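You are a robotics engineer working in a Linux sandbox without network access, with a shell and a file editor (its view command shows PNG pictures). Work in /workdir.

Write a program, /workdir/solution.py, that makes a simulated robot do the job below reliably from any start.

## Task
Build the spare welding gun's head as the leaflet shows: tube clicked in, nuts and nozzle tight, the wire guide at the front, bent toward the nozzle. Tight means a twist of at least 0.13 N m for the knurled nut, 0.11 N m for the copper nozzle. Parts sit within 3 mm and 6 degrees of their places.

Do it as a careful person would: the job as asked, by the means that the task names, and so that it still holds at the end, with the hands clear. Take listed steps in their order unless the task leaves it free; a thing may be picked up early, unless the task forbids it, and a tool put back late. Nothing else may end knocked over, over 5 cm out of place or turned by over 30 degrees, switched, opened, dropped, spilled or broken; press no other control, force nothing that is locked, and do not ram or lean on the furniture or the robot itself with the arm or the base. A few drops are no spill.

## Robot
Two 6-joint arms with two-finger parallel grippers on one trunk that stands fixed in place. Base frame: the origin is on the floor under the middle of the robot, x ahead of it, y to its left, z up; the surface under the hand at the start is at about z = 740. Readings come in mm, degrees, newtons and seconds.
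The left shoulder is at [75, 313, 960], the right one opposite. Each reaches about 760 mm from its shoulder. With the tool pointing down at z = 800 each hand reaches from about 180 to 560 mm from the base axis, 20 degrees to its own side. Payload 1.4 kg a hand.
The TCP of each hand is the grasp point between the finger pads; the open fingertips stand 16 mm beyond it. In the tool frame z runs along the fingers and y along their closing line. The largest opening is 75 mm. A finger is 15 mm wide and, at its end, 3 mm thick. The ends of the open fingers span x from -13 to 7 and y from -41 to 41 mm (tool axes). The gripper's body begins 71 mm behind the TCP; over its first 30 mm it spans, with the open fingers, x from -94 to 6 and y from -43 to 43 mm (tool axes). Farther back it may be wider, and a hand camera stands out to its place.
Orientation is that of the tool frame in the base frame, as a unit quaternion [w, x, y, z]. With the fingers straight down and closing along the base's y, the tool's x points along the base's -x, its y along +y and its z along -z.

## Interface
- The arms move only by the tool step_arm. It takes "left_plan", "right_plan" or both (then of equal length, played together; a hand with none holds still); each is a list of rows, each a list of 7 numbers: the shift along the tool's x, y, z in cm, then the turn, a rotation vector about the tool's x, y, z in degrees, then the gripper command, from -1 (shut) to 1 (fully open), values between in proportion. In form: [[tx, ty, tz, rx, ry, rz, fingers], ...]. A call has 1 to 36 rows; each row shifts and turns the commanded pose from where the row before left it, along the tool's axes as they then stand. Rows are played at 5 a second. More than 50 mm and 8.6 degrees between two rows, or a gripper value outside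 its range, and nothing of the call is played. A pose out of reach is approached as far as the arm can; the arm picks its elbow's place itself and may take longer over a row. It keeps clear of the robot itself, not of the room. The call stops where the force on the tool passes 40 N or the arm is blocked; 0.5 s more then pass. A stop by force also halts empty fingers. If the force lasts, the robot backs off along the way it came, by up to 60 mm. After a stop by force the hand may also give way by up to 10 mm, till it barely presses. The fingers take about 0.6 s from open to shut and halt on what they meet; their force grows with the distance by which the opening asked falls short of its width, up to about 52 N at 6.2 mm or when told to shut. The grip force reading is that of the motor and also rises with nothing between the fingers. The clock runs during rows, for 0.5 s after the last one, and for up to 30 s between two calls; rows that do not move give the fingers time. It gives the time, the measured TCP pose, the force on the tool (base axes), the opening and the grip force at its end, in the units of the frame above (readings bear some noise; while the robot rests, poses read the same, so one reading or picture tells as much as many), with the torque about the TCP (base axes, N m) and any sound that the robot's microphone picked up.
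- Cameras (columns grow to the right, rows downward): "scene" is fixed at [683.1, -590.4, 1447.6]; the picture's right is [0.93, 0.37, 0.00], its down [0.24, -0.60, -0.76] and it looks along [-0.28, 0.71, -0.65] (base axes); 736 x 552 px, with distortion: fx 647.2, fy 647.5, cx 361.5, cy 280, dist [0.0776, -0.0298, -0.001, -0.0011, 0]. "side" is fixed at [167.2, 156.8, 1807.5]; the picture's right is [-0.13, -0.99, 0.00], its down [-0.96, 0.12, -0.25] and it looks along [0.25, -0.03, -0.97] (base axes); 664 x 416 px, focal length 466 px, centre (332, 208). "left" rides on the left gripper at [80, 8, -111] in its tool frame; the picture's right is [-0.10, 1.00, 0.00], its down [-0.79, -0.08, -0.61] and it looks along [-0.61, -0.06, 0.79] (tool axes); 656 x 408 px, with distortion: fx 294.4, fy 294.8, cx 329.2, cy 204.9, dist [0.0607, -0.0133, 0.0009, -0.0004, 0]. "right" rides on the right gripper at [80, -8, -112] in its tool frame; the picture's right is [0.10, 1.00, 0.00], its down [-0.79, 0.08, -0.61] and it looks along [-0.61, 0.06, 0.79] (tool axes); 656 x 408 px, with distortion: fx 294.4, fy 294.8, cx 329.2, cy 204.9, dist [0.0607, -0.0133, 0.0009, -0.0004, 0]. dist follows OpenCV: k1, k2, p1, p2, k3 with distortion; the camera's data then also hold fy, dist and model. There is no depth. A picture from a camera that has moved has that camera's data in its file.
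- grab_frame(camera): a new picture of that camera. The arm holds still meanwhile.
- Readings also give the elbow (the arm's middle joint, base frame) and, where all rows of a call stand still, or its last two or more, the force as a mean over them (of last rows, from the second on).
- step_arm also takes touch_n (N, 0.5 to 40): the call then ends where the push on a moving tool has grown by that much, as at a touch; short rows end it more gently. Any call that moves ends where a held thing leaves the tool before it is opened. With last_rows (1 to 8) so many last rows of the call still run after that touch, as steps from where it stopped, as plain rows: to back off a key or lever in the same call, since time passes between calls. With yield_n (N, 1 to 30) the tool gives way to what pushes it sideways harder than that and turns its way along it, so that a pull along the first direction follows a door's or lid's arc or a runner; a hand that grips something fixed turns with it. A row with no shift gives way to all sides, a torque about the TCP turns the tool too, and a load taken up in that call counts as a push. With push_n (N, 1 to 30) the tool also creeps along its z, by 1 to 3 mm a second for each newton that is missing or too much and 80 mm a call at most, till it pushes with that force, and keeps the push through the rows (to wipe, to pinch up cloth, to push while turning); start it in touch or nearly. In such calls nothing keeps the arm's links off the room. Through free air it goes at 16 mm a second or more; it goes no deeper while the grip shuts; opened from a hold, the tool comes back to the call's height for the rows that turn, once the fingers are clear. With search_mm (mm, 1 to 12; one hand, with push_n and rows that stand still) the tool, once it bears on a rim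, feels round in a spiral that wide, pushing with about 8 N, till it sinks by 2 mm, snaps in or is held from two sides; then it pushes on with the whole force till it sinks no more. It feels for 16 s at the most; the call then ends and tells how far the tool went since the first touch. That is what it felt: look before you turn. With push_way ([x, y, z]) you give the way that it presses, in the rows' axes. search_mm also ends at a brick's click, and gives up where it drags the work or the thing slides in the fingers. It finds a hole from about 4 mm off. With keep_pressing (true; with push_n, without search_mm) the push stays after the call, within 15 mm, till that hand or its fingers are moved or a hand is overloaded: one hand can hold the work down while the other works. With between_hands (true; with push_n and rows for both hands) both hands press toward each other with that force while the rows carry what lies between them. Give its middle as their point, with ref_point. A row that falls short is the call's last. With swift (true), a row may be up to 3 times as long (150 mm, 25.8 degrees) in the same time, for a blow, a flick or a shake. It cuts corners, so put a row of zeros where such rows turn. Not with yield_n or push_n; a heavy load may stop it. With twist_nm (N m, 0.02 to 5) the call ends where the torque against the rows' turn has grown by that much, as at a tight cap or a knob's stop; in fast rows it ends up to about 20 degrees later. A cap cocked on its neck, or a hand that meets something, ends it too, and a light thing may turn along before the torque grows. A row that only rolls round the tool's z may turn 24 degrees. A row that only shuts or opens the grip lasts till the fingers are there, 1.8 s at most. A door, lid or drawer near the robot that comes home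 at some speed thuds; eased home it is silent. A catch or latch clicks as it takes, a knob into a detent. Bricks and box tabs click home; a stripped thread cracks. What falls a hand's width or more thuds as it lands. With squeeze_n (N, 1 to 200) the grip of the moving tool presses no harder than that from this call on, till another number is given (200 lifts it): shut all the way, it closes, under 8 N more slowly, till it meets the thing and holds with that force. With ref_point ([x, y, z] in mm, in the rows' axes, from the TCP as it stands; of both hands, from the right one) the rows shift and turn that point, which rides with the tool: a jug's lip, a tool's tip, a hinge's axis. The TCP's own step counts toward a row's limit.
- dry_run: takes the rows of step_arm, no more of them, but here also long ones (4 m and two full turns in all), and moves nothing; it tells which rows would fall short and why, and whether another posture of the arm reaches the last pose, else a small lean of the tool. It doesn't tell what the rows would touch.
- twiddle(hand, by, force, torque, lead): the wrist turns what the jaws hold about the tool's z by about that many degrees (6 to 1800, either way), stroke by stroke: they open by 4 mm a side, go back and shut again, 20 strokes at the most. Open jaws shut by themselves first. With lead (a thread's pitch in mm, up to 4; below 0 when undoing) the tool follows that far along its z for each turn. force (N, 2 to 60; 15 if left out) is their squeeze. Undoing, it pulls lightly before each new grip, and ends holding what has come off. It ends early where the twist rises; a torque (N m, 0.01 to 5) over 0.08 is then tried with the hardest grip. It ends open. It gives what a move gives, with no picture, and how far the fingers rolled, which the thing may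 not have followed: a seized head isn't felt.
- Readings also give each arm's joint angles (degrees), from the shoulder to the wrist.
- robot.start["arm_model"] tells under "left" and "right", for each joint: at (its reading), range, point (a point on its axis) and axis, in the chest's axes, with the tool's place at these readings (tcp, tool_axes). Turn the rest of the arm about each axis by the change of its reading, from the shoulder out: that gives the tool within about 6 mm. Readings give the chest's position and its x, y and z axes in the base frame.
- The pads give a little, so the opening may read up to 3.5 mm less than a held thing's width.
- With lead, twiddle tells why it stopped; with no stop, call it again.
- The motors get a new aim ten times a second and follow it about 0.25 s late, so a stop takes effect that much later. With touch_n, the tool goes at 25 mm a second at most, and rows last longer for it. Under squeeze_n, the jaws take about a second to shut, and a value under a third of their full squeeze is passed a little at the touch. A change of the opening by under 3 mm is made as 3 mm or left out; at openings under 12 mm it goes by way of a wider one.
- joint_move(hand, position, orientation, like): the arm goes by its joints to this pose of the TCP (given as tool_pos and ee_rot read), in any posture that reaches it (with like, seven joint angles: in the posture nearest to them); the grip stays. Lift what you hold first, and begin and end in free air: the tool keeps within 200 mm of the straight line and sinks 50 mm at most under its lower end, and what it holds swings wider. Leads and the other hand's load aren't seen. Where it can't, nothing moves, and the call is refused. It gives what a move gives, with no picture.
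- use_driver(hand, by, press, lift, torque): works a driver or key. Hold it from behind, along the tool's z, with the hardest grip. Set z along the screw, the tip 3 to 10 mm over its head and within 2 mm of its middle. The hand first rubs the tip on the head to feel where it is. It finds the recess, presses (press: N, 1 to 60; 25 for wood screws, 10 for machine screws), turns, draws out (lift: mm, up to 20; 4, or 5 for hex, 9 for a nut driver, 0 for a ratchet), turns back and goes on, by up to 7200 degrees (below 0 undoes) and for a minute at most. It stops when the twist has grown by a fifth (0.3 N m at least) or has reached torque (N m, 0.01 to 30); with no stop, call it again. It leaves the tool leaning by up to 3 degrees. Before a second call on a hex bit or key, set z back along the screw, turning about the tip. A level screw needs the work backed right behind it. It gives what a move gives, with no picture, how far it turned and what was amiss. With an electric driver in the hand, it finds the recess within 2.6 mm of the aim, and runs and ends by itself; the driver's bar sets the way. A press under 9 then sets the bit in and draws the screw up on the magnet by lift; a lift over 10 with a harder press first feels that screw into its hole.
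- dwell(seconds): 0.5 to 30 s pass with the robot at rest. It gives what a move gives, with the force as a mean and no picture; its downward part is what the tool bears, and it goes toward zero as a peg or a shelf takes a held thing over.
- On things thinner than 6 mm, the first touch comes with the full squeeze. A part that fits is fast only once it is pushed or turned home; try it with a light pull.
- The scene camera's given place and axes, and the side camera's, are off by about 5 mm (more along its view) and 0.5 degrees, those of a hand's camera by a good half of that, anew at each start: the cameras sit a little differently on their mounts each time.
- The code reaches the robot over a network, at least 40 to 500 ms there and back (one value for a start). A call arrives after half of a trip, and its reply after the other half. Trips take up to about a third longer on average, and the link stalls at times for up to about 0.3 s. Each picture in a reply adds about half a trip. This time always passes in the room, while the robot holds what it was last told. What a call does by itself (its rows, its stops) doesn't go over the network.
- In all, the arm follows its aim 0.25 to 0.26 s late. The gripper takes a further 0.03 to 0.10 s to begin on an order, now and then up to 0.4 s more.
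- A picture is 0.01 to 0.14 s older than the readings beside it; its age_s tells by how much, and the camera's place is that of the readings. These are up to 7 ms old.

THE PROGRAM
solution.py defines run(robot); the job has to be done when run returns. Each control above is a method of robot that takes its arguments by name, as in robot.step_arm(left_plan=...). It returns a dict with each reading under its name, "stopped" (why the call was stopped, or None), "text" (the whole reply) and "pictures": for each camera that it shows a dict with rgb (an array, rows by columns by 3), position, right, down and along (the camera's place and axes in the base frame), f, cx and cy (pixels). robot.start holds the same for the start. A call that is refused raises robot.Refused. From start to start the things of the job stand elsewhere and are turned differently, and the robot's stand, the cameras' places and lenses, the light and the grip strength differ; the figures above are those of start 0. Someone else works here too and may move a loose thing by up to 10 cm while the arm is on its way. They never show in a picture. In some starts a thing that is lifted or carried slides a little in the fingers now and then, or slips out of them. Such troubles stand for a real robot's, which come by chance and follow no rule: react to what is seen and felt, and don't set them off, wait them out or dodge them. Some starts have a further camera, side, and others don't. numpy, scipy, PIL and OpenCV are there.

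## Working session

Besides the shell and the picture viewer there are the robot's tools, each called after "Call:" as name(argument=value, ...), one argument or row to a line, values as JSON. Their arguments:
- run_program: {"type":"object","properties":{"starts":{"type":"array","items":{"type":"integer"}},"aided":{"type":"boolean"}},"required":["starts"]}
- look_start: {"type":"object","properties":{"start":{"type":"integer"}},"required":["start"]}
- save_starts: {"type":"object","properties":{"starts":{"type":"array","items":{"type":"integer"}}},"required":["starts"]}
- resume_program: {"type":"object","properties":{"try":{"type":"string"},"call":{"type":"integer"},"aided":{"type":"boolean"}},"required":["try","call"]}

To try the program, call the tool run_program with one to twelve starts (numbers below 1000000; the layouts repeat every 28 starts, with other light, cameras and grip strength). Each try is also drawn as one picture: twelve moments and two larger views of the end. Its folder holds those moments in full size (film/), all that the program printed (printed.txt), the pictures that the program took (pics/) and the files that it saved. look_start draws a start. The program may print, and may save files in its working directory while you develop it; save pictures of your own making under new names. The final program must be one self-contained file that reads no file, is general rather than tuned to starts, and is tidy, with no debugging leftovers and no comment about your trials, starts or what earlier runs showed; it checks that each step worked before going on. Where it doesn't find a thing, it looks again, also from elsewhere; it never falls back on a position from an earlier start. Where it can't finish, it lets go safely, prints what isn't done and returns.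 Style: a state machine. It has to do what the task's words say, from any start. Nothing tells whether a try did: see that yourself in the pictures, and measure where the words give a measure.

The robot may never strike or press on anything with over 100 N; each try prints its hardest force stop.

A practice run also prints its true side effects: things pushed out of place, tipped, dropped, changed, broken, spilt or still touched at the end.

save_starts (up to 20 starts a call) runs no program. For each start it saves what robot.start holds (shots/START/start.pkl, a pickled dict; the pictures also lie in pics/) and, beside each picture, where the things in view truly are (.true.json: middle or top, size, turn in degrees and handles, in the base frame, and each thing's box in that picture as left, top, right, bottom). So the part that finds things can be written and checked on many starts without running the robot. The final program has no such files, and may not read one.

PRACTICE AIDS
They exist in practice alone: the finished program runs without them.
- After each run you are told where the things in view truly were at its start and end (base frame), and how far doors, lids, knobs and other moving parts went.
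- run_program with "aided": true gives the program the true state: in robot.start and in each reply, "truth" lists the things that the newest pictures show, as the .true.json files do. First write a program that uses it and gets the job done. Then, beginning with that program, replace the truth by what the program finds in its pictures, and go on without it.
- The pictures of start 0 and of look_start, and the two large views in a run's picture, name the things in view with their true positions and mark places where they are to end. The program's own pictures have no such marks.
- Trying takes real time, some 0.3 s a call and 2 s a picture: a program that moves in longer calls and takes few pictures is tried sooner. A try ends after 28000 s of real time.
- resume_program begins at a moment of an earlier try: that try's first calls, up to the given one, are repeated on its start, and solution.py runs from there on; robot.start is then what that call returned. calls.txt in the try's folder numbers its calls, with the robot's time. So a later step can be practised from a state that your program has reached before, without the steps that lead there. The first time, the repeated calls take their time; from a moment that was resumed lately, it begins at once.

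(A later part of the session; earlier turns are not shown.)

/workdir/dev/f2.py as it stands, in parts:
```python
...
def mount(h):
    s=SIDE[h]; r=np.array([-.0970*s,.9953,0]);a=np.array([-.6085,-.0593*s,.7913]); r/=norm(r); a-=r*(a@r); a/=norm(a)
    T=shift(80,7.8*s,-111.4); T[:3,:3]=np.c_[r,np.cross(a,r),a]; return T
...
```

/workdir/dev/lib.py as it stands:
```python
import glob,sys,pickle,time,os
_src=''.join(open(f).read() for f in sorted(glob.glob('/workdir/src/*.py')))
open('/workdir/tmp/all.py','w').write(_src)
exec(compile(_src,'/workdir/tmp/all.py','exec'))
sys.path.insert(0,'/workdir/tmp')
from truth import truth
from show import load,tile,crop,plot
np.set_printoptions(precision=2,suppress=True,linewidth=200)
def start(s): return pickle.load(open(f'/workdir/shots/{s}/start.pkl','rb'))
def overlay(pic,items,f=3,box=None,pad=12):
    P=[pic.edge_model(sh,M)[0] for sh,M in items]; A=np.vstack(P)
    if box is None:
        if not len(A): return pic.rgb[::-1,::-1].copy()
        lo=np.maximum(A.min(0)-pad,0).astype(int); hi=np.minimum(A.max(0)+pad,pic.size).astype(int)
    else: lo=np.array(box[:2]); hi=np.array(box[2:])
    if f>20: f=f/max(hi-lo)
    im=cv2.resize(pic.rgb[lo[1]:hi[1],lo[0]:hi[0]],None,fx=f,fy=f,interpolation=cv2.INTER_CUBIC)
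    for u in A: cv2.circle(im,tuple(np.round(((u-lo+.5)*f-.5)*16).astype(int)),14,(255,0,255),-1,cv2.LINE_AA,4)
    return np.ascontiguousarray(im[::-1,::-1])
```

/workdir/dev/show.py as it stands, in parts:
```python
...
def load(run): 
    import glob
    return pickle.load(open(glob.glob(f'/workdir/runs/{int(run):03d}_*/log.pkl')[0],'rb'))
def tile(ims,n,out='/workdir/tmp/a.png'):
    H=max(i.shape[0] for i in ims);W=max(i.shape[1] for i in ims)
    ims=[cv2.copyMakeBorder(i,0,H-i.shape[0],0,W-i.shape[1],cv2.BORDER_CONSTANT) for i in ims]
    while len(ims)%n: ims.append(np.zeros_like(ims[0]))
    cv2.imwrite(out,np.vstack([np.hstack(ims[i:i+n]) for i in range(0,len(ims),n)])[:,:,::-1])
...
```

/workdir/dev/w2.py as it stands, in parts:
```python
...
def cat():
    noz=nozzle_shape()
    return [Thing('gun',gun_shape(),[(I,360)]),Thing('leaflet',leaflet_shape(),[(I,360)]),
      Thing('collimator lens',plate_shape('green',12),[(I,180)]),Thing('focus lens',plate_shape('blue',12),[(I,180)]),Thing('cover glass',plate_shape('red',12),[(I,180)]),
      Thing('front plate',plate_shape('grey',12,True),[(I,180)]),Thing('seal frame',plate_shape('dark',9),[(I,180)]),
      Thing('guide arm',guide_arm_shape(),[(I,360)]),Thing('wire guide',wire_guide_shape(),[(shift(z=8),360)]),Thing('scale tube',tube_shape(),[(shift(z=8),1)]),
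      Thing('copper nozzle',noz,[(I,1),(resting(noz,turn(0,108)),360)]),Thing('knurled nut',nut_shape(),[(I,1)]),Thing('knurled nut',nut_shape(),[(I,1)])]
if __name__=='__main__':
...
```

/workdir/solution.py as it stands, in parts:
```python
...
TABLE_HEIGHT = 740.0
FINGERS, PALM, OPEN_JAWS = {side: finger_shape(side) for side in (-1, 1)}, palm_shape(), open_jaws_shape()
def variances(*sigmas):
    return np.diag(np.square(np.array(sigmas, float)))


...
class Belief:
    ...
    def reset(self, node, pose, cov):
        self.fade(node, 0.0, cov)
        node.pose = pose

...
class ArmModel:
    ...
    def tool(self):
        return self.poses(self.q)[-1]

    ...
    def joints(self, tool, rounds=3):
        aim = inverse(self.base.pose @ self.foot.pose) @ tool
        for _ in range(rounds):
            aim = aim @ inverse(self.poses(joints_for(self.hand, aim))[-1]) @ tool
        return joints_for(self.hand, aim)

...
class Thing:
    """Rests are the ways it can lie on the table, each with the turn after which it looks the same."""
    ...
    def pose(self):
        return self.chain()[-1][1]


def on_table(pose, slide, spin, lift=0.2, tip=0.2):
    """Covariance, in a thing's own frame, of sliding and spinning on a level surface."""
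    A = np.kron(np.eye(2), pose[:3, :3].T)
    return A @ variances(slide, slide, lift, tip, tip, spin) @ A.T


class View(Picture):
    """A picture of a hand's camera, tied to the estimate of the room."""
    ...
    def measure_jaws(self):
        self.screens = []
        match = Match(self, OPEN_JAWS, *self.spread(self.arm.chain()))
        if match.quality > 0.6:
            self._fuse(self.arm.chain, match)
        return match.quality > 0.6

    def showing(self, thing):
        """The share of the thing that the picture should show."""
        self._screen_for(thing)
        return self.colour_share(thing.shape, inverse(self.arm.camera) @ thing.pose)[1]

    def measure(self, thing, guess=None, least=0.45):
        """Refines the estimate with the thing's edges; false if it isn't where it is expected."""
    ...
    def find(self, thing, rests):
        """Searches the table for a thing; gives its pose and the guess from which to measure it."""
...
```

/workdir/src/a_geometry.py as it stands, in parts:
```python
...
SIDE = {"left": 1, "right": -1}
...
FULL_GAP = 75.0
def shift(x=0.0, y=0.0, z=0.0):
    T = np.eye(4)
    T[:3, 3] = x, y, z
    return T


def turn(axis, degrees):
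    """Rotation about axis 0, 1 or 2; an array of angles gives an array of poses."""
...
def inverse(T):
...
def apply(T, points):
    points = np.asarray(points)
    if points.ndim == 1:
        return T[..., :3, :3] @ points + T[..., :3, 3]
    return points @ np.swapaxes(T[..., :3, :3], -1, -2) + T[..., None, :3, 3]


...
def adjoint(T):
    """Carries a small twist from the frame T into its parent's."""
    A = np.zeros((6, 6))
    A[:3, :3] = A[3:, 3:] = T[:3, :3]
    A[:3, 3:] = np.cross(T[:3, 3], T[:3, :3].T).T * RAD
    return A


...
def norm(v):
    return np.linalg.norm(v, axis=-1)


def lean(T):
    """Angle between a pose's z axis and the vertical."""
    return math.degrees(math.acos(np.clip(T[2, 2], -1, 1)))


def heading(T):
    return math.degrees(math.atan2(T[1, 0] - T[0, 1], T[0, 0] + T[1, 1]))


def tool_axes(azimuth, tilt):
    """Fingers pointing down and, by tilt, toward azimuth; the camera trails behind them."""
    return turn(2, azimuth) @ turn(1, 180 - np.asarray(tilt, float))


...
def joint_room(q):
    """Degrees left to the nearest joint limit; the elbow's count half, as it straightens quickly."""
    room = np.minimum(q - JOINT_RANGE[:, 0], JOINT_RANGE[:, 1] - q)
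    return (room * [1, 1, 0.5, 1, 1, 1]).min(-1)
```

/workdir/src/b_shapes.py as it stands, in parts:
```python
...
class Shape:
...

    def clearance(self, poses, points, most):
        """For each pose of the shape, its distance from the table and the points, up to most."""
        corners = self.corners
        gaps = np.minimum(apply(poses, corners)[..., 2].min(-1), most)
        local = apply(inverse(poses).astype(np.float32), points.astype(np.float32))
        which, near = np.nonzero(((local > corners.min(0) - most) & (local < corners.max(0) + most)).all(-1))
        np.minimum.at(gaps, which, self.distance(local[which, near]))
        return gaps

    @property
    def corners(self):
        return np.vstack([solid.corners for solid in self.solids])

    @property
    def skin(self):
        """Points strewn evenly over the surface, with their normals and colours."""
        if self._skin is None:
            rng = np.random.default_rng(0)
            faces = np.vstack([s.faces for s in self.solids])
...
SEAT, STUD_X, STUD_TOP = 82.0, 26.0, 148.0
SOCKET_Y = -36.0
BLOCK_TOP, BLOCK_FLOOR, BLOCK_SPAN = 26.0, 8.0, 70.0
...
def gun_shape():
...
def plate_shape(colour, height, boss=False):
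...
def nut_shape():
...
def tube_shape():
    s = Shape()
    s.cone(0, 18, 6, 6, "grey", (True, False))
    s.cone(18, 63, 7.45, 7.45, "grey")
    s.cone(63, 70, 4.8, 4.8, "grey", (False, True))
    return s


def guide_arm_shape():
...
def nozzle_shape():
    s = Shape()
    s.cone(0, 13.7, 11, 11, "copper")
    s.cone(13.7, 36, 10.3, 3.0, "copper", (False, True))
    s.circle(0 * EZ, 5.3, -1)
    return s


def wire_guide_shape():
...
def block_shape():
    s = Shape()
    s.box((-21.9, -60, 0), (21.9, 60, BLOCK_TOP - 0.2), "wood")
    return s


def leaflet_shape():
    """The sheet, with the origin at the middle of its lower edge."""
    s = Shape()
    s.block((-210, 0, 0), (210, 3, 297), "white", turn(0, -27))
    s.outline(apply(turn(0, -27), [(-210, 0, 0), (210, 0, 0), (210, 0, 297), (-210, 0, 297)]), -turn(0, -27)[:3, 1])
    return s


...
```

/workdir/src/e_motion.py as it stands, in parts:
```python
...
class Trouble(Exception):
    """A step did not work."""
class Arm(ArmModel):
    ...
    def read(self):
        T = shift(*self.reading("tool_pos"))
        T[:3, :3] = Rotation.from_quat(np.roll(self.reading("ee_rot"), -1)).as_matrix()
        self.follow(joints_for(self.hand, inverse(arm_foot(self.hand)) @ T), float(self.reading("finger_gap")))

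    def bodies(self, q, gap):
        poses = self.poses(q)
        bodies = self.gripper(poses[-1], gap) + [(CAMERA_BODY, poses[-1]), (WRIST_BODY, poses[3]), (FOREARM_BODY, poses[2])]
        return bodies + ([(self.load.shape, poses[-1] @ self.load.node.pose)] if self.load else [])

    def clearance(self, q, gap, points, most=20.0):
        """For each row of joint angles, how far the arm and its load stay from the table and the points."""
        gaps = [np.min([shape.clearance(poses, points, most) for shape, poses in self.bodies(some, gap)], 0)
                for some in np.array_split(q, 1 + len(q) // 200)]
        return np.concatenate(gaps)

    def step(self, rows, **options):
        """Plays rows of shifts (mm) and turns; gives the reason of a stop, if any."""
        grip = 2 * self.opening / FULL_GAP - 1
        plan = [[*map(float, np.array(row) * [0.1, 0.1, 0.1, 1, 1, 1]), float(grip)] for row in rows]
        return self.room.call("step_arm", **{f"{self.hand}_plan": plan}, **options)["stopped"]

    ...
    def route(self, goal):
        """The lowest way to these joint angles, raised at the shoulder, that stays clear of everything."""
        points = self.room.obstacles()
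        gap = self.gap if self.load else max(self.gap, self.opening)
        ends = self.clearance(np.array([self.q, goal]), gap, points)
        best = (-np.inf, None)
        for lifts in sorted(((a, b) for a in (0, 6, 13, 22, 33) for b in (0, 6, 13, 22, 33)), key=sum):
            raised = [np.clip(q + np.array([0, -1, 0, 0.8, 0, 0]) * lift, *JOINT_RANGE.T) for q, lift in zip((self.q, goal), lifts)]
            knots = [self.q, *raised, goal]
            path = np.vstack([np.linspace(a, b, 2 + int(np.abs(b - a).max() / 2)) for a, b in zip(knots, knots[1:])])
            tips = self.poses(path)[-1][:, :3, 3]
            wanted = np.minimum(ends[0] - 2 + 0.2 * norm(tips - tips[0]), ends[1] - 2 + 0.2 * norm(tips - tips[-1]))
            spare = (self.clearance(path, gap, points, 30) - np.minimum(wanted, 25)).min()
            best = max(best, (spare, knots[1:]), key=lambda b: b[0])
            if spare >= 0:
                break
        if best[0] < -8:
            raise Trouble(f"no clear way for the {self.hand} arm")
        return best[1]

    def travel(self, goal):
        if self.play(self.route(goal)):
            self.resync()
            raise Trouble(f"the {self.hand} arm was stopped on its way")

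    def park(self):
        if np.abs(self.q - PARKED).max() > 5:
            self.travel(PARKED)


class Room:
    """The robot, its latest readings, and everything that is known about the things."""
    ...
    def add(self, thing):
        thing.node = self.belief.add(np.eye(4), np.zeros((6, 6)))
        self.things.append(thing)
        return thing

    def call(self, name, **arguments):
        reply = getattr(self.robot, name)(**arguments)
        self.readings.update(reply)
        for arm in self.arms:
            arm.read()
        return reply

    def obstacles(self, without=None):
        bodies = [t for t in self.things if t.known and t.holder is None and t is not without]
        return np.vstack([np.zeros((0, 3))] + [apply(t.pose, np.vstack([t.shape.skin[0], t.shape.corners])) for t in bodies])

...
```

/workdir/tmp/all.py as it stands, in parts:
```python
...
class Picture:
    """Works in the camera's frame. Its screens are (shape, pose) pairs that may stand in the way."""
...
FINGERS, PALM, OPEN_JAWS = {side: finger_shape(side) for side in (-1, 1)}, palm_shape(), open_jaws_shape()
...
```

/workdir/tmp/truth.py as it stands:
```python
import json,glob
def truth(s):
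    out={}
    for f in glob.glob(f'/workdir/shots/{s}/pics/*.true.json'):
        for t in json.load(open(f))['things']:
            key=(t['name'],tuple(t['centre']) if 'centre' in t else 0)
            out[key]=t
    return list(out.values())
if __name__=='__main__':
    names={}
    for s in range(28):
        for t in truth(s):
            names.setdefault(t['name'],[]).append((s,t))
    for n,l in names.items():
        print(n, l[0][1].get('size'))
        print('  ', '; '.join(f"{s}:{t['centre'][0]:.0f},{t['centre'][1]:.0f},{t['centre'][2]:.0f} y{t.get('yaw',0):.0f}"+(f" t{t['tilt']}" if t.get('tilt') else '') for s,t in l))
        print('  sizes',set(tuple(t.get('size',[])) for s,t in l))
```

View /workdir/tmp/a.png

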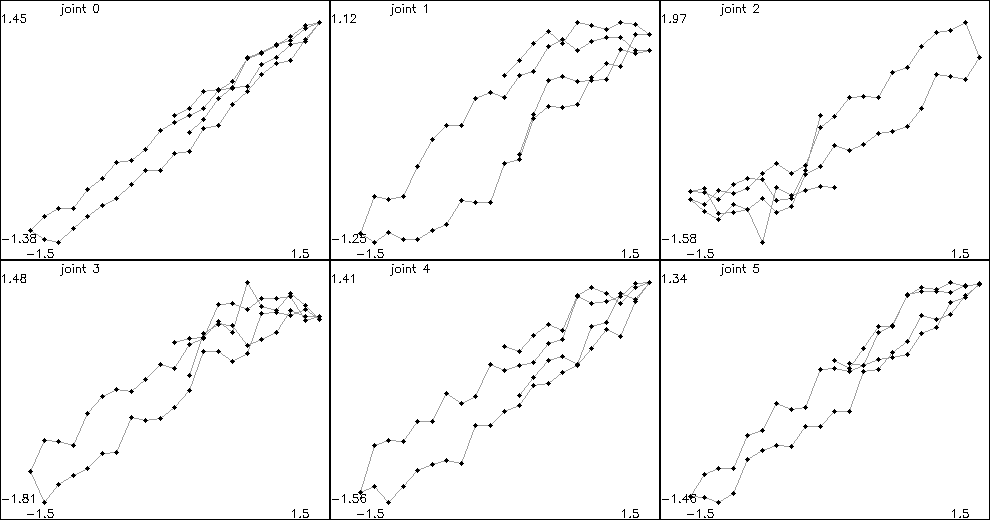

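```bash
cd /workdir; python - <<'EOF'
p='src/a_geometry.py'; s=open(p).read()
s=s.replace('''    T = np.eye(4)
    T[:3, 3] = x, y, z
    return T
''','''    """Translation; arrays give an array of poses."""
    T = np.zeros(np.broadcast(x, y, z).shape + (4, 4)) + np.eye(4)
    T[..., 0, 3], T[..., 1, 3], T[..., 2, 3] = x, y, z
    return T
''')
open(p,'w').write(s)
p='src/b_shapes.py'; s=open(p).read()
a=s.index('    def clearance(self, poses'); b=s.index('    @property\n    def corners')
s=s[:a]+'''    def height(self, poses):
        return (poses[..., 2, :3] @ self.corners.T).min(-1) + poses[..., 2, 3]

    def clearance(self, poses, points, most):
        """For each pose of the shape, its distance from the nearest point, up to most."""
        corners, gaps = self.corners, np.full(len(poses), float(most))
        local = apply(inverse(poses).astype(np.float32), points.astype(np.float32))
        which, near = np.nonzero(((local > corners.min(0) - most) & (local < corners.max(0) + most)).all(-1))
        np.minimum.at(gaps, which, self.distance(local[which, near]))
        return gaps

'''+s[b:]
open(p,'w').write(s)
p='src/e_motion.py'; s=open(p).read()
a=s.index('    def clearance(self, q'); b=s.index('    def step(self')
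s=s[:a]+'''    def height(self, q, gap):
        return np.min([shape.height(poses) for shape, poses in self.bodies(q, gap)], 0)

    def clearance(self, q, gap, points, most):
        """For each row of joint angles, how far the arm and its load stay from the points."""
        gaps = np.full(len(q), float(most))
        for shape, poses in self.bodies(q, gap):
            for some in np.array_split(np.arange(len(q)), 1 + len(q) // 300):
                gaps[some] = np.minimum(gaps[some], shape.clearance(poses[some], points, most))
        return gaps

'''+s[b:]
s=s.replace('''        ends = self.clearance(np.array([self.q, goal]), gap, points)
''','')
s=s.replace('''            wanted = np.minimum(ends[0] - 2 + 0.2 * norm(tips - tips[0]), ends[1] - 2 + 0.2 * norm(tips - tips[-1]))
            spare = (self.clearance(path, gap, points, 30) - np.minimum(wanted, 25)).min()
''','''            gaps = np.minimum(self.clearance(path, gap, points, 30), self.height(path, gap))
            wanted = np.minimum(gaps[0] + 0.2 * norm(tips - tips[0]), gaps[-1] + 0.2 * norm(tips - tips[-1])) - 2
            spare = (gaps - np.minimum(wanted, 25)).min()
''')
open(p,'w').write(s)
EOF
cat > src/f_parts.py <<'EOF'


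# ---------------------------------------------------------------------------------------------
# The parts, the ways to hold them, and the choice of hand and grasp
# ---------------------------------------------------------------------------------------------

UPRIGHT = np.eye(4)
STANDOFF, HOVER, JAW_ROOM = 40.0, 5.0, 18.0


class Part(Thing):
    """A hold is a point of the part, the azimuths to come from, the width there and a cost.
    The part goes to place by sinking from rise mm above it; it looks the same when turned by period."""

    def __init__(self, name, kind, shape, rests, period, holds, place, rise):
        super().__init__(name, shape, [(pose if pose[2, 3] else shift(z=-shape.height(pose)) @ pose, p) for pose, p in rests])
        self.kind, self.place, self.rise = kind, place, rise
        self.turns = turn(2, np.arange(0, 360, period))
        ways = [(shift(*point) @ tool_axes(azimuth, tilt) @ shift(x=2, z=-depth), width, cost + 0.25 * depth)
                for point, azimuths, width, cost in holds for azimuth in azimuths
                for tilt in range(-170, 181, 10) for depth in (0, 4, 7, 10, 12, 14, 16)]
        self.grasps, self.widths, self.costs = (np.array(column) for column in zip(*ways))


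def parts_in_order():
    """The leaflet's steps."""
    parts, level = [], SEAT
    on_edge, over, crosswise = turn(0, 90), turn(0, 180), (90, 270)
    for name, colour, height in (("collimator lens", "green", 12), ("focus lens", "blue", 12), ("seal frame", "dark", 9),
                                 ("cover glass", "red", 12), ("front plate", "grey", 12)):
        boss = name == "front plate"
        middle = (0, 0, height / 2)
        parts.append(Part(name, "plate", plate_shape(colour, height, boss),
                          [(UPRIGHT, 180), (on_edge, 360 if boss else 180)] + [(over, 180)] * boss, 180,
                          [(middle, (0, 180), 40, 0), (middle, crosswise, 72, 2)], shift(z=level), STUD_TOP - level))
        level += height
    for side in (-1, 1):
        parts.append(Part("knurled nut", "nut", nut_shape(), [(UPRIGHT, 1), (over, 1), (on_edge, 360)], 15,
                          [((0, 0, 15), (0,), 20, 0)], shift(x=side * STUD_X, z=level), STUD_TOP - level))
    in_block, socket = shift(z=BLOCK_FLOOR), level - 6
    parts.append(Part("scale tube", "tube", tube_shape(), [(in_block, 1), (on_edge, 360)], 15,
                      [((0, 0, 50), (0,), 15, 0)], shift(z=socket), 18))
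    parts.append(Part("guide arm", "arm", guide_arm_shape(), [(UPRIGHT, 360)], 360,
                      [((0, -30, 6), crosswise, 17.7, 0), ((0, -15.7, 6), (0, 180), 58.9, 1)], shift(z=level), 65))
    parts.append(Part("copper nozzle", "nozzle", nozzle_shape(), [(UPRIGHT, 1), (turn(0, 108), 360)], 15,
                      [((0, 0, 7), (0,), 22, 0)], shift(z=socket + 63), 8))
    parts.append(Part("wire guide", "wire", wire_guide_shape(),
                      [(in_block, 360), (turn(1, 90), 360), (turn(1, -90), 360)], 360,
                      [((0, 0, 29), (0, 90, 180, 270), 12.5, 0)], shift(y=SOCKET_Y, z=socket), 18))
    return parts


def grasp_costs(room, arm, part, pose, rise, among):
    """For each grasp of a part at this pose: its cost, and the turn of the part that gives it."""
    costs = np.full((len(part.turns), len(part.grasps)), np.inf)
    turns, grasps = np.nonzero(np.broadcast_to(among, costs.shape))
    tools = pose @ part.turns[turns] @ part.grasps[grasps]
    keep = FINGERS[1].height(tools) > 0
    turns, grasps, tools = turns[keep], grasps[keep], tools[keep]
    gaps = np.minimum(part.widths[grasps] + JAW_ROOM, FULL_GAP)
    stations = [arm.joints(T, 1) for T in (tools, shift(z=rise + 2 * HOVER) @ tools, tools @ shift(z=-STANDOFF))]
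    free = np.min([joint_room(q) for q in stations], 0)
    keep = (free > 3) & (arm.height(stations[0], gaps) > 1.2)
    others, own = room.obstacles(part), apply(pose, part.shape.skin[0])
    clear = np.min([arm.clearance(q[keep], gaps[keep], points, 12)
                    for q, points in zip(stations, (np.vstack([others, own]), others, np.vstack([others, own])))], 0)
    costs[turns[keep], grasps[keep]] = np.where(clear > 0.8, 6 / np.maximum(clear, 0.8) + 40 / free[keep], np.inf)
    return costs.min(0), costs.argmin(0)


class Plan:
    """Which arm takes a part by which grasp, and the pose to which it brings it."""

    def __init__(self, cost, arm, part, grasp, turns, goal, rise):
        self.cost, self.arm, self.rise = cost, arm, rise
        self.grasp = part.turns[turns[0]] @ part.grasps[grasp]
        self.goal = goal @ part.turns[turns[1]] @ inverse(part.turns[turns[0]])
        self.width = part.widths[grasp]


def direct_plan(room, part, pose, goal, rise):
    best = None
    for arm in room.arms:
        taking, first = grasp_costs(room, arm, part, pose, 25, True)
        giving, second = grasp_costs(room, arm, part, goal, rise, np.isfinite(taking))
        costs = taking + giving + part.costs
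        k = costs.argmin()
        if np.isfinite(costs[k]) and (best is None or costs[k] < best.cost):
            best = Plan(costs[k], arm, part, k, (first[k], second[k]), goal, rise)
    return best
EOF
cat > src/g_job.py <<'EOF'


# ---------------------------------------------------------------------------------------------
# The job
# ---------------------------------------------------------------------------------------------

def viewpoint(room, arm, target, distance, slant, swing=0.0):
    """Joint angles from which the camera sees a point ahead of the fingers, about as far and as slanted as asked."""
    far, tilt, aside = (a.ravel() for a in np.meshgrid(distance * np.array([0.85, 1, 1.15, 1.35, 1.6, 2]),
                                                       slant + np.arange(-20, 41, 10), swing + np.arange(-30, 31, 15)))
    away = np.asarray(target) - arm.home
    axes = tool_axes(math.degrees(math.atan2(away[1], away[0])) + aside, tilt - 19)
    tools = shift(*target) @ axes @ turn(1, -19) @ shift(z=-far) @ turn(1, 19) @ shift(*-arm.mount.pose[:3, 3])
    q = arm.joints(tools, 1)
    costs = np.abs(np.log(far / distance)) / 0.15 + np.abs(tilt - slant) / 10 + np.abs(aside - swing) / 15
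    costs += 100 * (joint_room(q) < 4) + 100 * (tools[:, 2, 3] < 60)
    costs += 100 * (arm.clearance(q, FULL_GAP, room.obstacles(), 40) < 30)
    return q[costs.argmin()] if costs.min() < 100 else None


class Job:
    def __init__(self, robot):
        self.room = room = Room(robot)
        self.gun = room.add(Thing("gun", gun_shape(), [(UPRIGHT, 360)]))
        self.leaflet = room.add(Thing("leaflet", leaflet_shape(), [(UPRIGHT, 360)]))
        self.block = room.add(Thing("block", block_shape(), [(UPRIGHT, 180)]))
        self.parts = [room.add(part) for part in parts_in_order()]
        self.plan = None

    def look_from(self, arm, *aim):
        q = viewpoint(self.room, arm, *aim)
        if q is None:
            return None
        arm.travel(q)
        return self.room.view(arm)

    def table_spots(self, arm):
        s = SIDE[arm.hand]
        return [apply(self.room.base.pose, (x, s * y, TABLE_HEIGHT)) for x, y in ((470, 60), (420, 350), (640, 230), (330, 80))]

    def find_gun(self, arm):
        room = self.room
        for spot in self.table_spots(arm) * 2:
            view = self.look_from(arm, (0, 0, 40) if self.gun.known else spot, 450, 40, np.random.uniform(-15, 15))
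            found = view and view.measure_jaws() and view.find(self.gun, self.gun.rests)
            if found and not self.gun.known:
                base = inverse(found[0]) @ room.base.pose
                room.belief.reset(room.base, base, adjoint(inverse(base)) @ variances(50, 50, 3, 0.1, 0.1, 12) @ adjoint(inverse(base)).T)
            if found and view.measure(self.gun, found[1], 0.65):
                self.gun.known = True
                return view
        raise Trouble("the gun was not found")

    def refresh(self, view):
        """Measures all that the picture should show; gives the things that were seen."""
        seen = []
        for thing in sorted(self.room.things, key=lambda t: not t.fitted and t is not self.gun):
            if thing.known and view.showing(thing) > 0.25 and view.measure(thing):
                seen.append(thing)
        return seen

    def search(self, view, things, all_rests=False):
        for thing in things:
            found = view.find(thing, thing.rests if all_rests or thing.name == "copper nozzle" else thing.rests[:1])
            if found:
                self.room.belief.reset(thing.node, found[0], on_table(found[0], 30, 12))
                thing.known = view.measure(thing, found[1], 0.62)

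    def unknown(self):
        return [t for t in [self.leaflet] + self.parts if not t.known]

    def survey(self, arm):
        self.search(self.find_gun(arm), self.unknown())
        for distance, slant, swing in ((300, 55, -35), (260, 75, 0), (300, 55, 35)):
            view = self.look_from(arm, (0, 0, 60), distance, slant, swing)
            if view:
                view.measure_jaws()
                self.refresh(view)
        for spot in self.table_spots(arm)[:3]:
            view = self.look_from(arm, spot, 400, 30)
            if view:
                self.refresh(view)
                self.search(view, self.unknown())
        arm.park()
EOF
cat > dev/devtail.py <<'EOF'

# ---- development only
import pickle, time, os
np.set_printoptions(precision=2,suppress=True,linewidth=200)
DEV=dict(calls=0,views=[],t0=time.time())
_call=Room.call
def _count(self,name,**kw):
    DEV['calls']+=1; r=_call(self,name,**kw); self.readings.pop('pictures',None)
    if r.get('stopped'): print(f"   [{DEV['calls']}] stopped:",r['stopped'])
    for line in r['text'].split('\n'):
        if any(w in line.lower() for w in ('sound','click','thud','crack','heard','microphone')): print(f"   [{DEV['calls']}] !!",line)
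    return r
Room.call=_count
_view=Room.view
def _keep(self,arm):
    reply=self.call("grab_frame",camera=arm.hand); data=reply["pictures"][arm.hand]
    DEV['views'].append(dict(data=data,hand=arm.hand,call=DEV['calls'],readings=dict(self.readings),fits=[]))
    return View(data,arm,self.belief,self.things,self.arms)
Room.view=_keep
_measure=View.measure
def _logm(self,thing,*a,**k):
    before=inverse(self.arm.tool)@thing.pose; ok=_measure(self,thing,*a,**k); m=self.last
    d=(self.arm.tool[:3,:3]@((inverse(self.arm.tool)@thing.pose)[:3,3]-before[:3,3]))
    DEV['views'][-1]['fits'].append((thing.name,m.pose,ok,m.quality,m.colour,m.shown,m.samples,d))
    return ok
View.measure=_logm
def fits():
    v=DEV['views'][-1]; print(f"  view {len(DEV['views'])-1} {v['hand']}:",'; '.join(f"{f[0][:9]}{'' if f[2] else ' FAIL'} q{f[3]:.2f} c{f[4]:.2f} n{f[6]} d{f[7].round(1)}" for f in v['fits']))
def checkpoint(job,name):
    robot=job.room.robot; job.room.robot=None
    pickle.dump((job,DEV['calls']),open(f'ck_{name}.pkl','wb')); job.room.robot=robot
    print(f"== checkpoint {name} call {DEV['calls']} t={job.room.readings['t']} real={time.time()-DEV['t0']:.0f}")
def restore(robot,path):
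    import sys
    class U(pickle.Unpickler):
        def find_class(self,m,n): return globals()[n] if n in globals() and isinstance(globals()[n],type) and not m.startswith(('numpy','scipy','builtins')) else super().find_class(m,n)
    job,DEV['calls']=U(open(path,'rb')).load(); job.room.robot=robot; return job
def dump(): pickle.dump(DEV['views'],open('views.pkl','wb'))
def _register():
    import sys,types
    m=types.ModuleType('soldev'); sys.modules['soldev']=m
    for n,c in list(globals().items()):
        if isinstance(c,type) and c.__module__==Room.__module__ and c is not Room: c.__module__='soldev'; setattr(m,n,c)
    Room.__module__='soldev'; m.Room=Room
_register()
EOF
cat > dev/mk.sh <<'EOF'
#!/bin/bash
# mk.sh [tail.py]: solution.py = src/*.py + devtail + tail
cd /workdir; cat src/*.py ${1:+dev/devtail.py dev/$1} > solution.py; python -c "import ast;ast.parse(open('solution.py').read())" && wc -l solution.py
EOF
cat > dev/x2.py <<'EOF'
def run(robot):
    job=Job(robot); room=job.room
    try:
        room.arms[0].park()
        for arm in room.arms[::-1]: job.survey(arm)
        checkpoint(job,'survey')
        for t in room.things: print(t.name,t.known,(inverse(room.base.pose)@t.pose)[:3,3],round(heading(inverse(room.base.pose)@t.pose)))
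        for p in job.parts:
            if p.known:
                t0=time.time(); pl=direct_plan(room,p,p.pose,p.place,p.rise); print(p.name,pl and (round(pl.cost,1),pl.arm.hand,pl.width,round(180-lean(pl.grasp))),round(time.time()-t0,1))
    finally: dump()
EOF
dev/mk.sh x2.py
```

```text
1296 solution.py
```

Call:
run_program(
  starts=[14,0],
)

```text
start 14: the program crashed; ended at 55 s after 30 calls; force stops 0; side effects: none; picture: runs/009_start14/film.png
truly, at the start (base frame, mm): collimator lens middle [397.0, -111.0, 746.0], turned -1.0 degrees; focus lens middle [591.0, 60.0, 746.0], turned -155.0 degrees; seal frame middle [619.0, -79.0, 744.0], turned 155.0 degrees; cover glass middle [485.0, 61.0, 746.0], turned -47.0 degrees; front plate middle [525.0, 230.0, 752.0], turned 168.0 degrees; guide arm middle [439.0, -186.0, 746.0], turned -116.0 degrees; wire guide middle [561.0, -332.0, 800.0], turned -90.0 degrees; knurled nut middle [373.0, 48.0, 750.0], turned 120.0 degrees; knurled nut middle [347.0, -61.0, 750.0], turned -91.0 degrees; scale tube middle [483.0, -332.0, 783.0], turned -90.0 degrees; copper nozzle middle [410.0, -246.0, 758.0], turned -96.0 degrees
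truly, at the end (base frame, mm): collimator lens middle [397.0, -111.0, 746.0], turned -1.0 degrees; focus lens middle [591.0, 60.0, 746.0], turned -155.0 degrees; seal frame middle [619.0, -79.0, 744.0], turned 155.0 degrees; cover glass middle [485.0, 61.0, 746.0], turned -47.0 degrees; front plate middle [525.0, 230.0, 752.0], turned 168.0 degrees; guide arm middle [439.0, -186.0, 746.0], turned -116.0 degrees; wire guide middle [561.0, -332.0, 800.0], turned -90.0 degrees; knurled nut middle [373.0, 48.0, 750.0], turned 120.0 degrees; knurled nut middle [347.0, -61.0, 750.0], turned -91.0 degrees; scale tube middle [483.0, -332.0, 783.0], turned -90.0 degrees; copper nozzle middle [410.0, -246.0, 758.0], turned -96.0 degrees; blue work t-shirt middle [496.0, -709.0, 777.0], its own corners (two of the hem, then the upper outer ends) [[397.0, -749.0, 742.0], [490.0, -675.0, 743.0], [405.0, -595.0, 741.0], [448.0, -765.0, 741.0]], the middle of its top edge [603.0, -606.0, 742.0], 14% lying open
Traceback (most recent call last):
  File "solution.py", line 1290, in run
    for arm in room.arms[::-1]: job.survey(arm)
                                ~~~~~~~~~~^^^^^
  File "solution.py", line 1229, in survey
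    self.search(self.find_gun(arm), self.unknown())
                ~~~~~~~~~~~~~^^^^^
  File "solution.py", line 1208, in find_gun
    raise Trouble("the gun was not found")
soldev.Trouble: the gun was not found

start 0: the program crashed; ended at 27 s after 17 calls; force stops 0; side effects: none; picture: runs/009_start0/film.png
truly, at the start (base frame, mm): collimator lens middle [354.0, 302.0, 746.0], turned 110.0 degrees; focus lens middle [538.0, 261.0, 746.0], turned 149.0 degrees; seal frame middle [503.0, 400.0, 744.0], turned 180.0 degrees; cover glass middle [614.0, 359.0, 746.0], turned 39.0 degrees; front plate middle [368.0, 173.0, 752.0], turned -41.0 degrees; guide arm middle [563.0, 161.0, 746.0], turned 60.0 degrees; wire guide middle [561.0, -182.0, 800.0], turned -90.0 degrees; knurled nut middle [448.0, 187.0, 750.0], turned -75.0 degrees; knurled nut middle [378.0, 87.0, 750.0], turned 177.0 degrees; scale tube middle [483.0, -182.0, 783.0], turned -90.0 degrees; copper nozzle middle [397.0, -244.0, 749.0], turned 171.0 degrees; blue work t-shirt middle [496.0, -558.0, 777.0], its own corners (two of the hem, then the upper outer ends) [[398.0, -598.0, 742.0], [491.0, -525.0, 743.0], [405.0, -445.0, 741.0], [448.0, -615.0, 741.0]], the middle of its top edge [603.0, -456.0, 742.0], 14% lying open
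truly, at the end (base frame, mm): collimator lens middle [354.0, 302.0, 746.0], turned 110.0 degrees; focus lens middle [538.0, 261.0, 746.0], turned 149.0 degrees; seal frame middle [503.0, 400.0, 744.0], turned 180.0 degrees; cover glass middle [614.0, 359.0, 746.0], turned 39.0 degrees; front plate middle [368.0, 173.0, 752.0], turned -41.0 degrees; guide arm middle [563.0, 161.0, 746.0], turned 60.0 degrees; wire guide middle [561.0, -182.0, 800.0], turned -90.0 degrees; knurled nut middle [448.0, 187.0, 750.0], turned -75.0 degrees; knurled nut middle [378.0, 87.0, 750.0], turned 177.0 degrees; scale tube middle [483.0, -182.0, 783.0], turned -90.0 degrees; copper nozzle middle [397.0, -244.0, 749.0], turned 171.0 degrees
Traceback (most recent call last):
  File "solution.py", line 1290, in run
    for arm in room.arms[::-1]: job.survey(arm)
                                ~~~~~~~~~~^^^^^
  File "solution.py", line 1229, in survey
    self.search(self.find_gun(arm), self.unknown())
                ~~~~~~~~~~~~~^^^^^
  File "solution.py", line 1208, in find_gun
    raise Trouble("the gun was not found")
soldev.Trouble: the gun was not found
```

```bash
cd /workdir/dev; cat >> lib.py <<'EOF'
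def views(run,st='*'): return pickle.load(open(glob.glob(f'/workdir/runs/{int(run):03d}_start{st}/views.pkl')[0],'rb'))
SH={t.name:t.shape for t in parts_in_order()}; SH.update(gun=gun_shape(),leaflet=leaflet_shape(),block=block_shape())
def vshow(V,idx,n=3,scale=.66,box=None,names=None,marks=True):
    ims=[]
    for i in idx:
        v=V[i]; p=Picture(v['data']); items=[(SH[f[0]],f[1]) for f in v['fits'] if marks and (names is None or f[0] in names)]
        im=overlay(p,items or [(OPEN_JAWS,shift(z=-500))],scale,box=box or (0,0,656,408)); cv2.putText(im,f"{i} {v['hand'][0]}",(2,14),0,.5,(0,255,255),1); ims.append(im)
    tile(ims,n)
EOF
python - <<'EOF'
from lib import *
V=views(9,14)+views(9,0)
for i,v in enumerate(V): print(i,v['hand'],[(f[0],f[2],round(f[3],2)) for f in v['fits']])
vshow(V,range(min(len(V),18))[::2])
EOF
```

```text
0 right []
1 right [('gun', False, np.float64(0.47))]
2 right []
3 right []
4 right []
5 right []
6 right []
7 right [('gun', True, np.float64(0.68)), ('seal frame', False, np.float64(0.52)), ('knurled nut', False, np.float64(0.49)), ('knurled nut', False, np.float64(0.49))]
8 right [('gun', False, np.float64(0.37))]
9 right [('gun', False, np.float64(0.31))]
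10 right [('gun', False, np.float64(0.36))]
11 right [('leaflet', False, np.float64(0.57)), ('collimator lens', True, np.float64(0.86)), ('focus lens', True, np.float64(0.86)), ('seal frame', False, np.float64(0.49)), ('cover glass', True, np.float64(0.85)), ('knurled nut', True, np.float64(0.83)), ('knurled nut', True, np.float64(0.83)), ('guide arm', True, np.float64(0.87)), ('copper nozzle', True, np.float64(0.68))]
12 right [('collimator lens', True, np.float64(0.86)), ('focus lens', True, np.float64(0.75)), ('cover glass', True, np.float64(0.82)), ('knurled nut', True, np.float64(0.85)), ('guide arm', True, np.float64(0.82)), ('copper nozzle', False, np.float64(0.53)), ('leaflet', False, np.float64(0.5)), ('seal frame', True, np.float64(0.79)), ('front plate', False, np.float64(0.45)), ('scale tube', False, np.float64(0.47)), ('wire guide', True, np.float64(0.8))]
13 right [('focus lens', True, np.float64(0.83)), ('seal frame', True, np.float64(0.85)), ('cover glass', True, np.float64(0.84)), ('copper nozzle', False, np.float64(0.43)), ('wire guide', True, np.float64(0.78))]
14 right []
15 right [('gun', False, np.float64(0.45))]
16 right []
17 right [('gun', False, np.float64(0.31))]
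18 right []
19 right []
20 right []
21 right [('gun', False, np.float64(0.47))]
```

View /workdir/tmp/a.png

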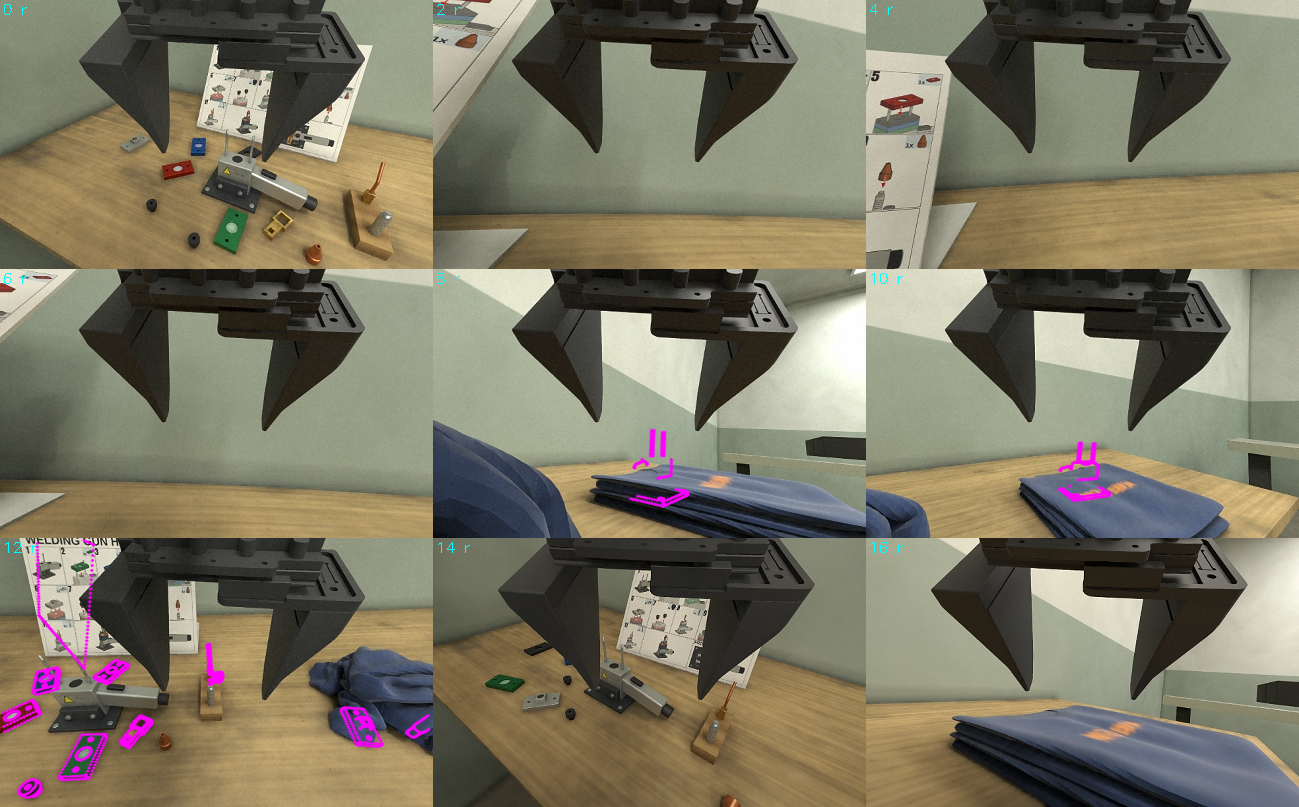

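```bash
cd /workdir/dev; cat >> lib.py <<'EOF'
PAL=dict(green=(0,200,0),blue=(0,80,255),red=(255,0,0),copper=(255,130,0),brass=(255,255,0),grey=(150,200,255),dark=(160,0,160),wood=(70,70,70))
def cmap(p):
    im=sum(p.colours[c][...,None]*np.array(v) for c,v in PAL.items()); im=np.maximum(im,p.colours['white'][...,None]*255)
    return np.clip(im,0,255).astype(np.uint8)[::-1,::-1]
EOF
python - <<'EOF'
from lib import *
V=views(9,14)+views(9,0)
P=[Picture(V[i]['data']) for i in (0,12,14)]+[Picture(start(s)['pictures']['left']) for s in (1,)]
tile([x for p in P for x in (p.rgb[::-1,::-1][120:],cmap(p)[120:])],2)
EOF
```

```text
(no output)
```

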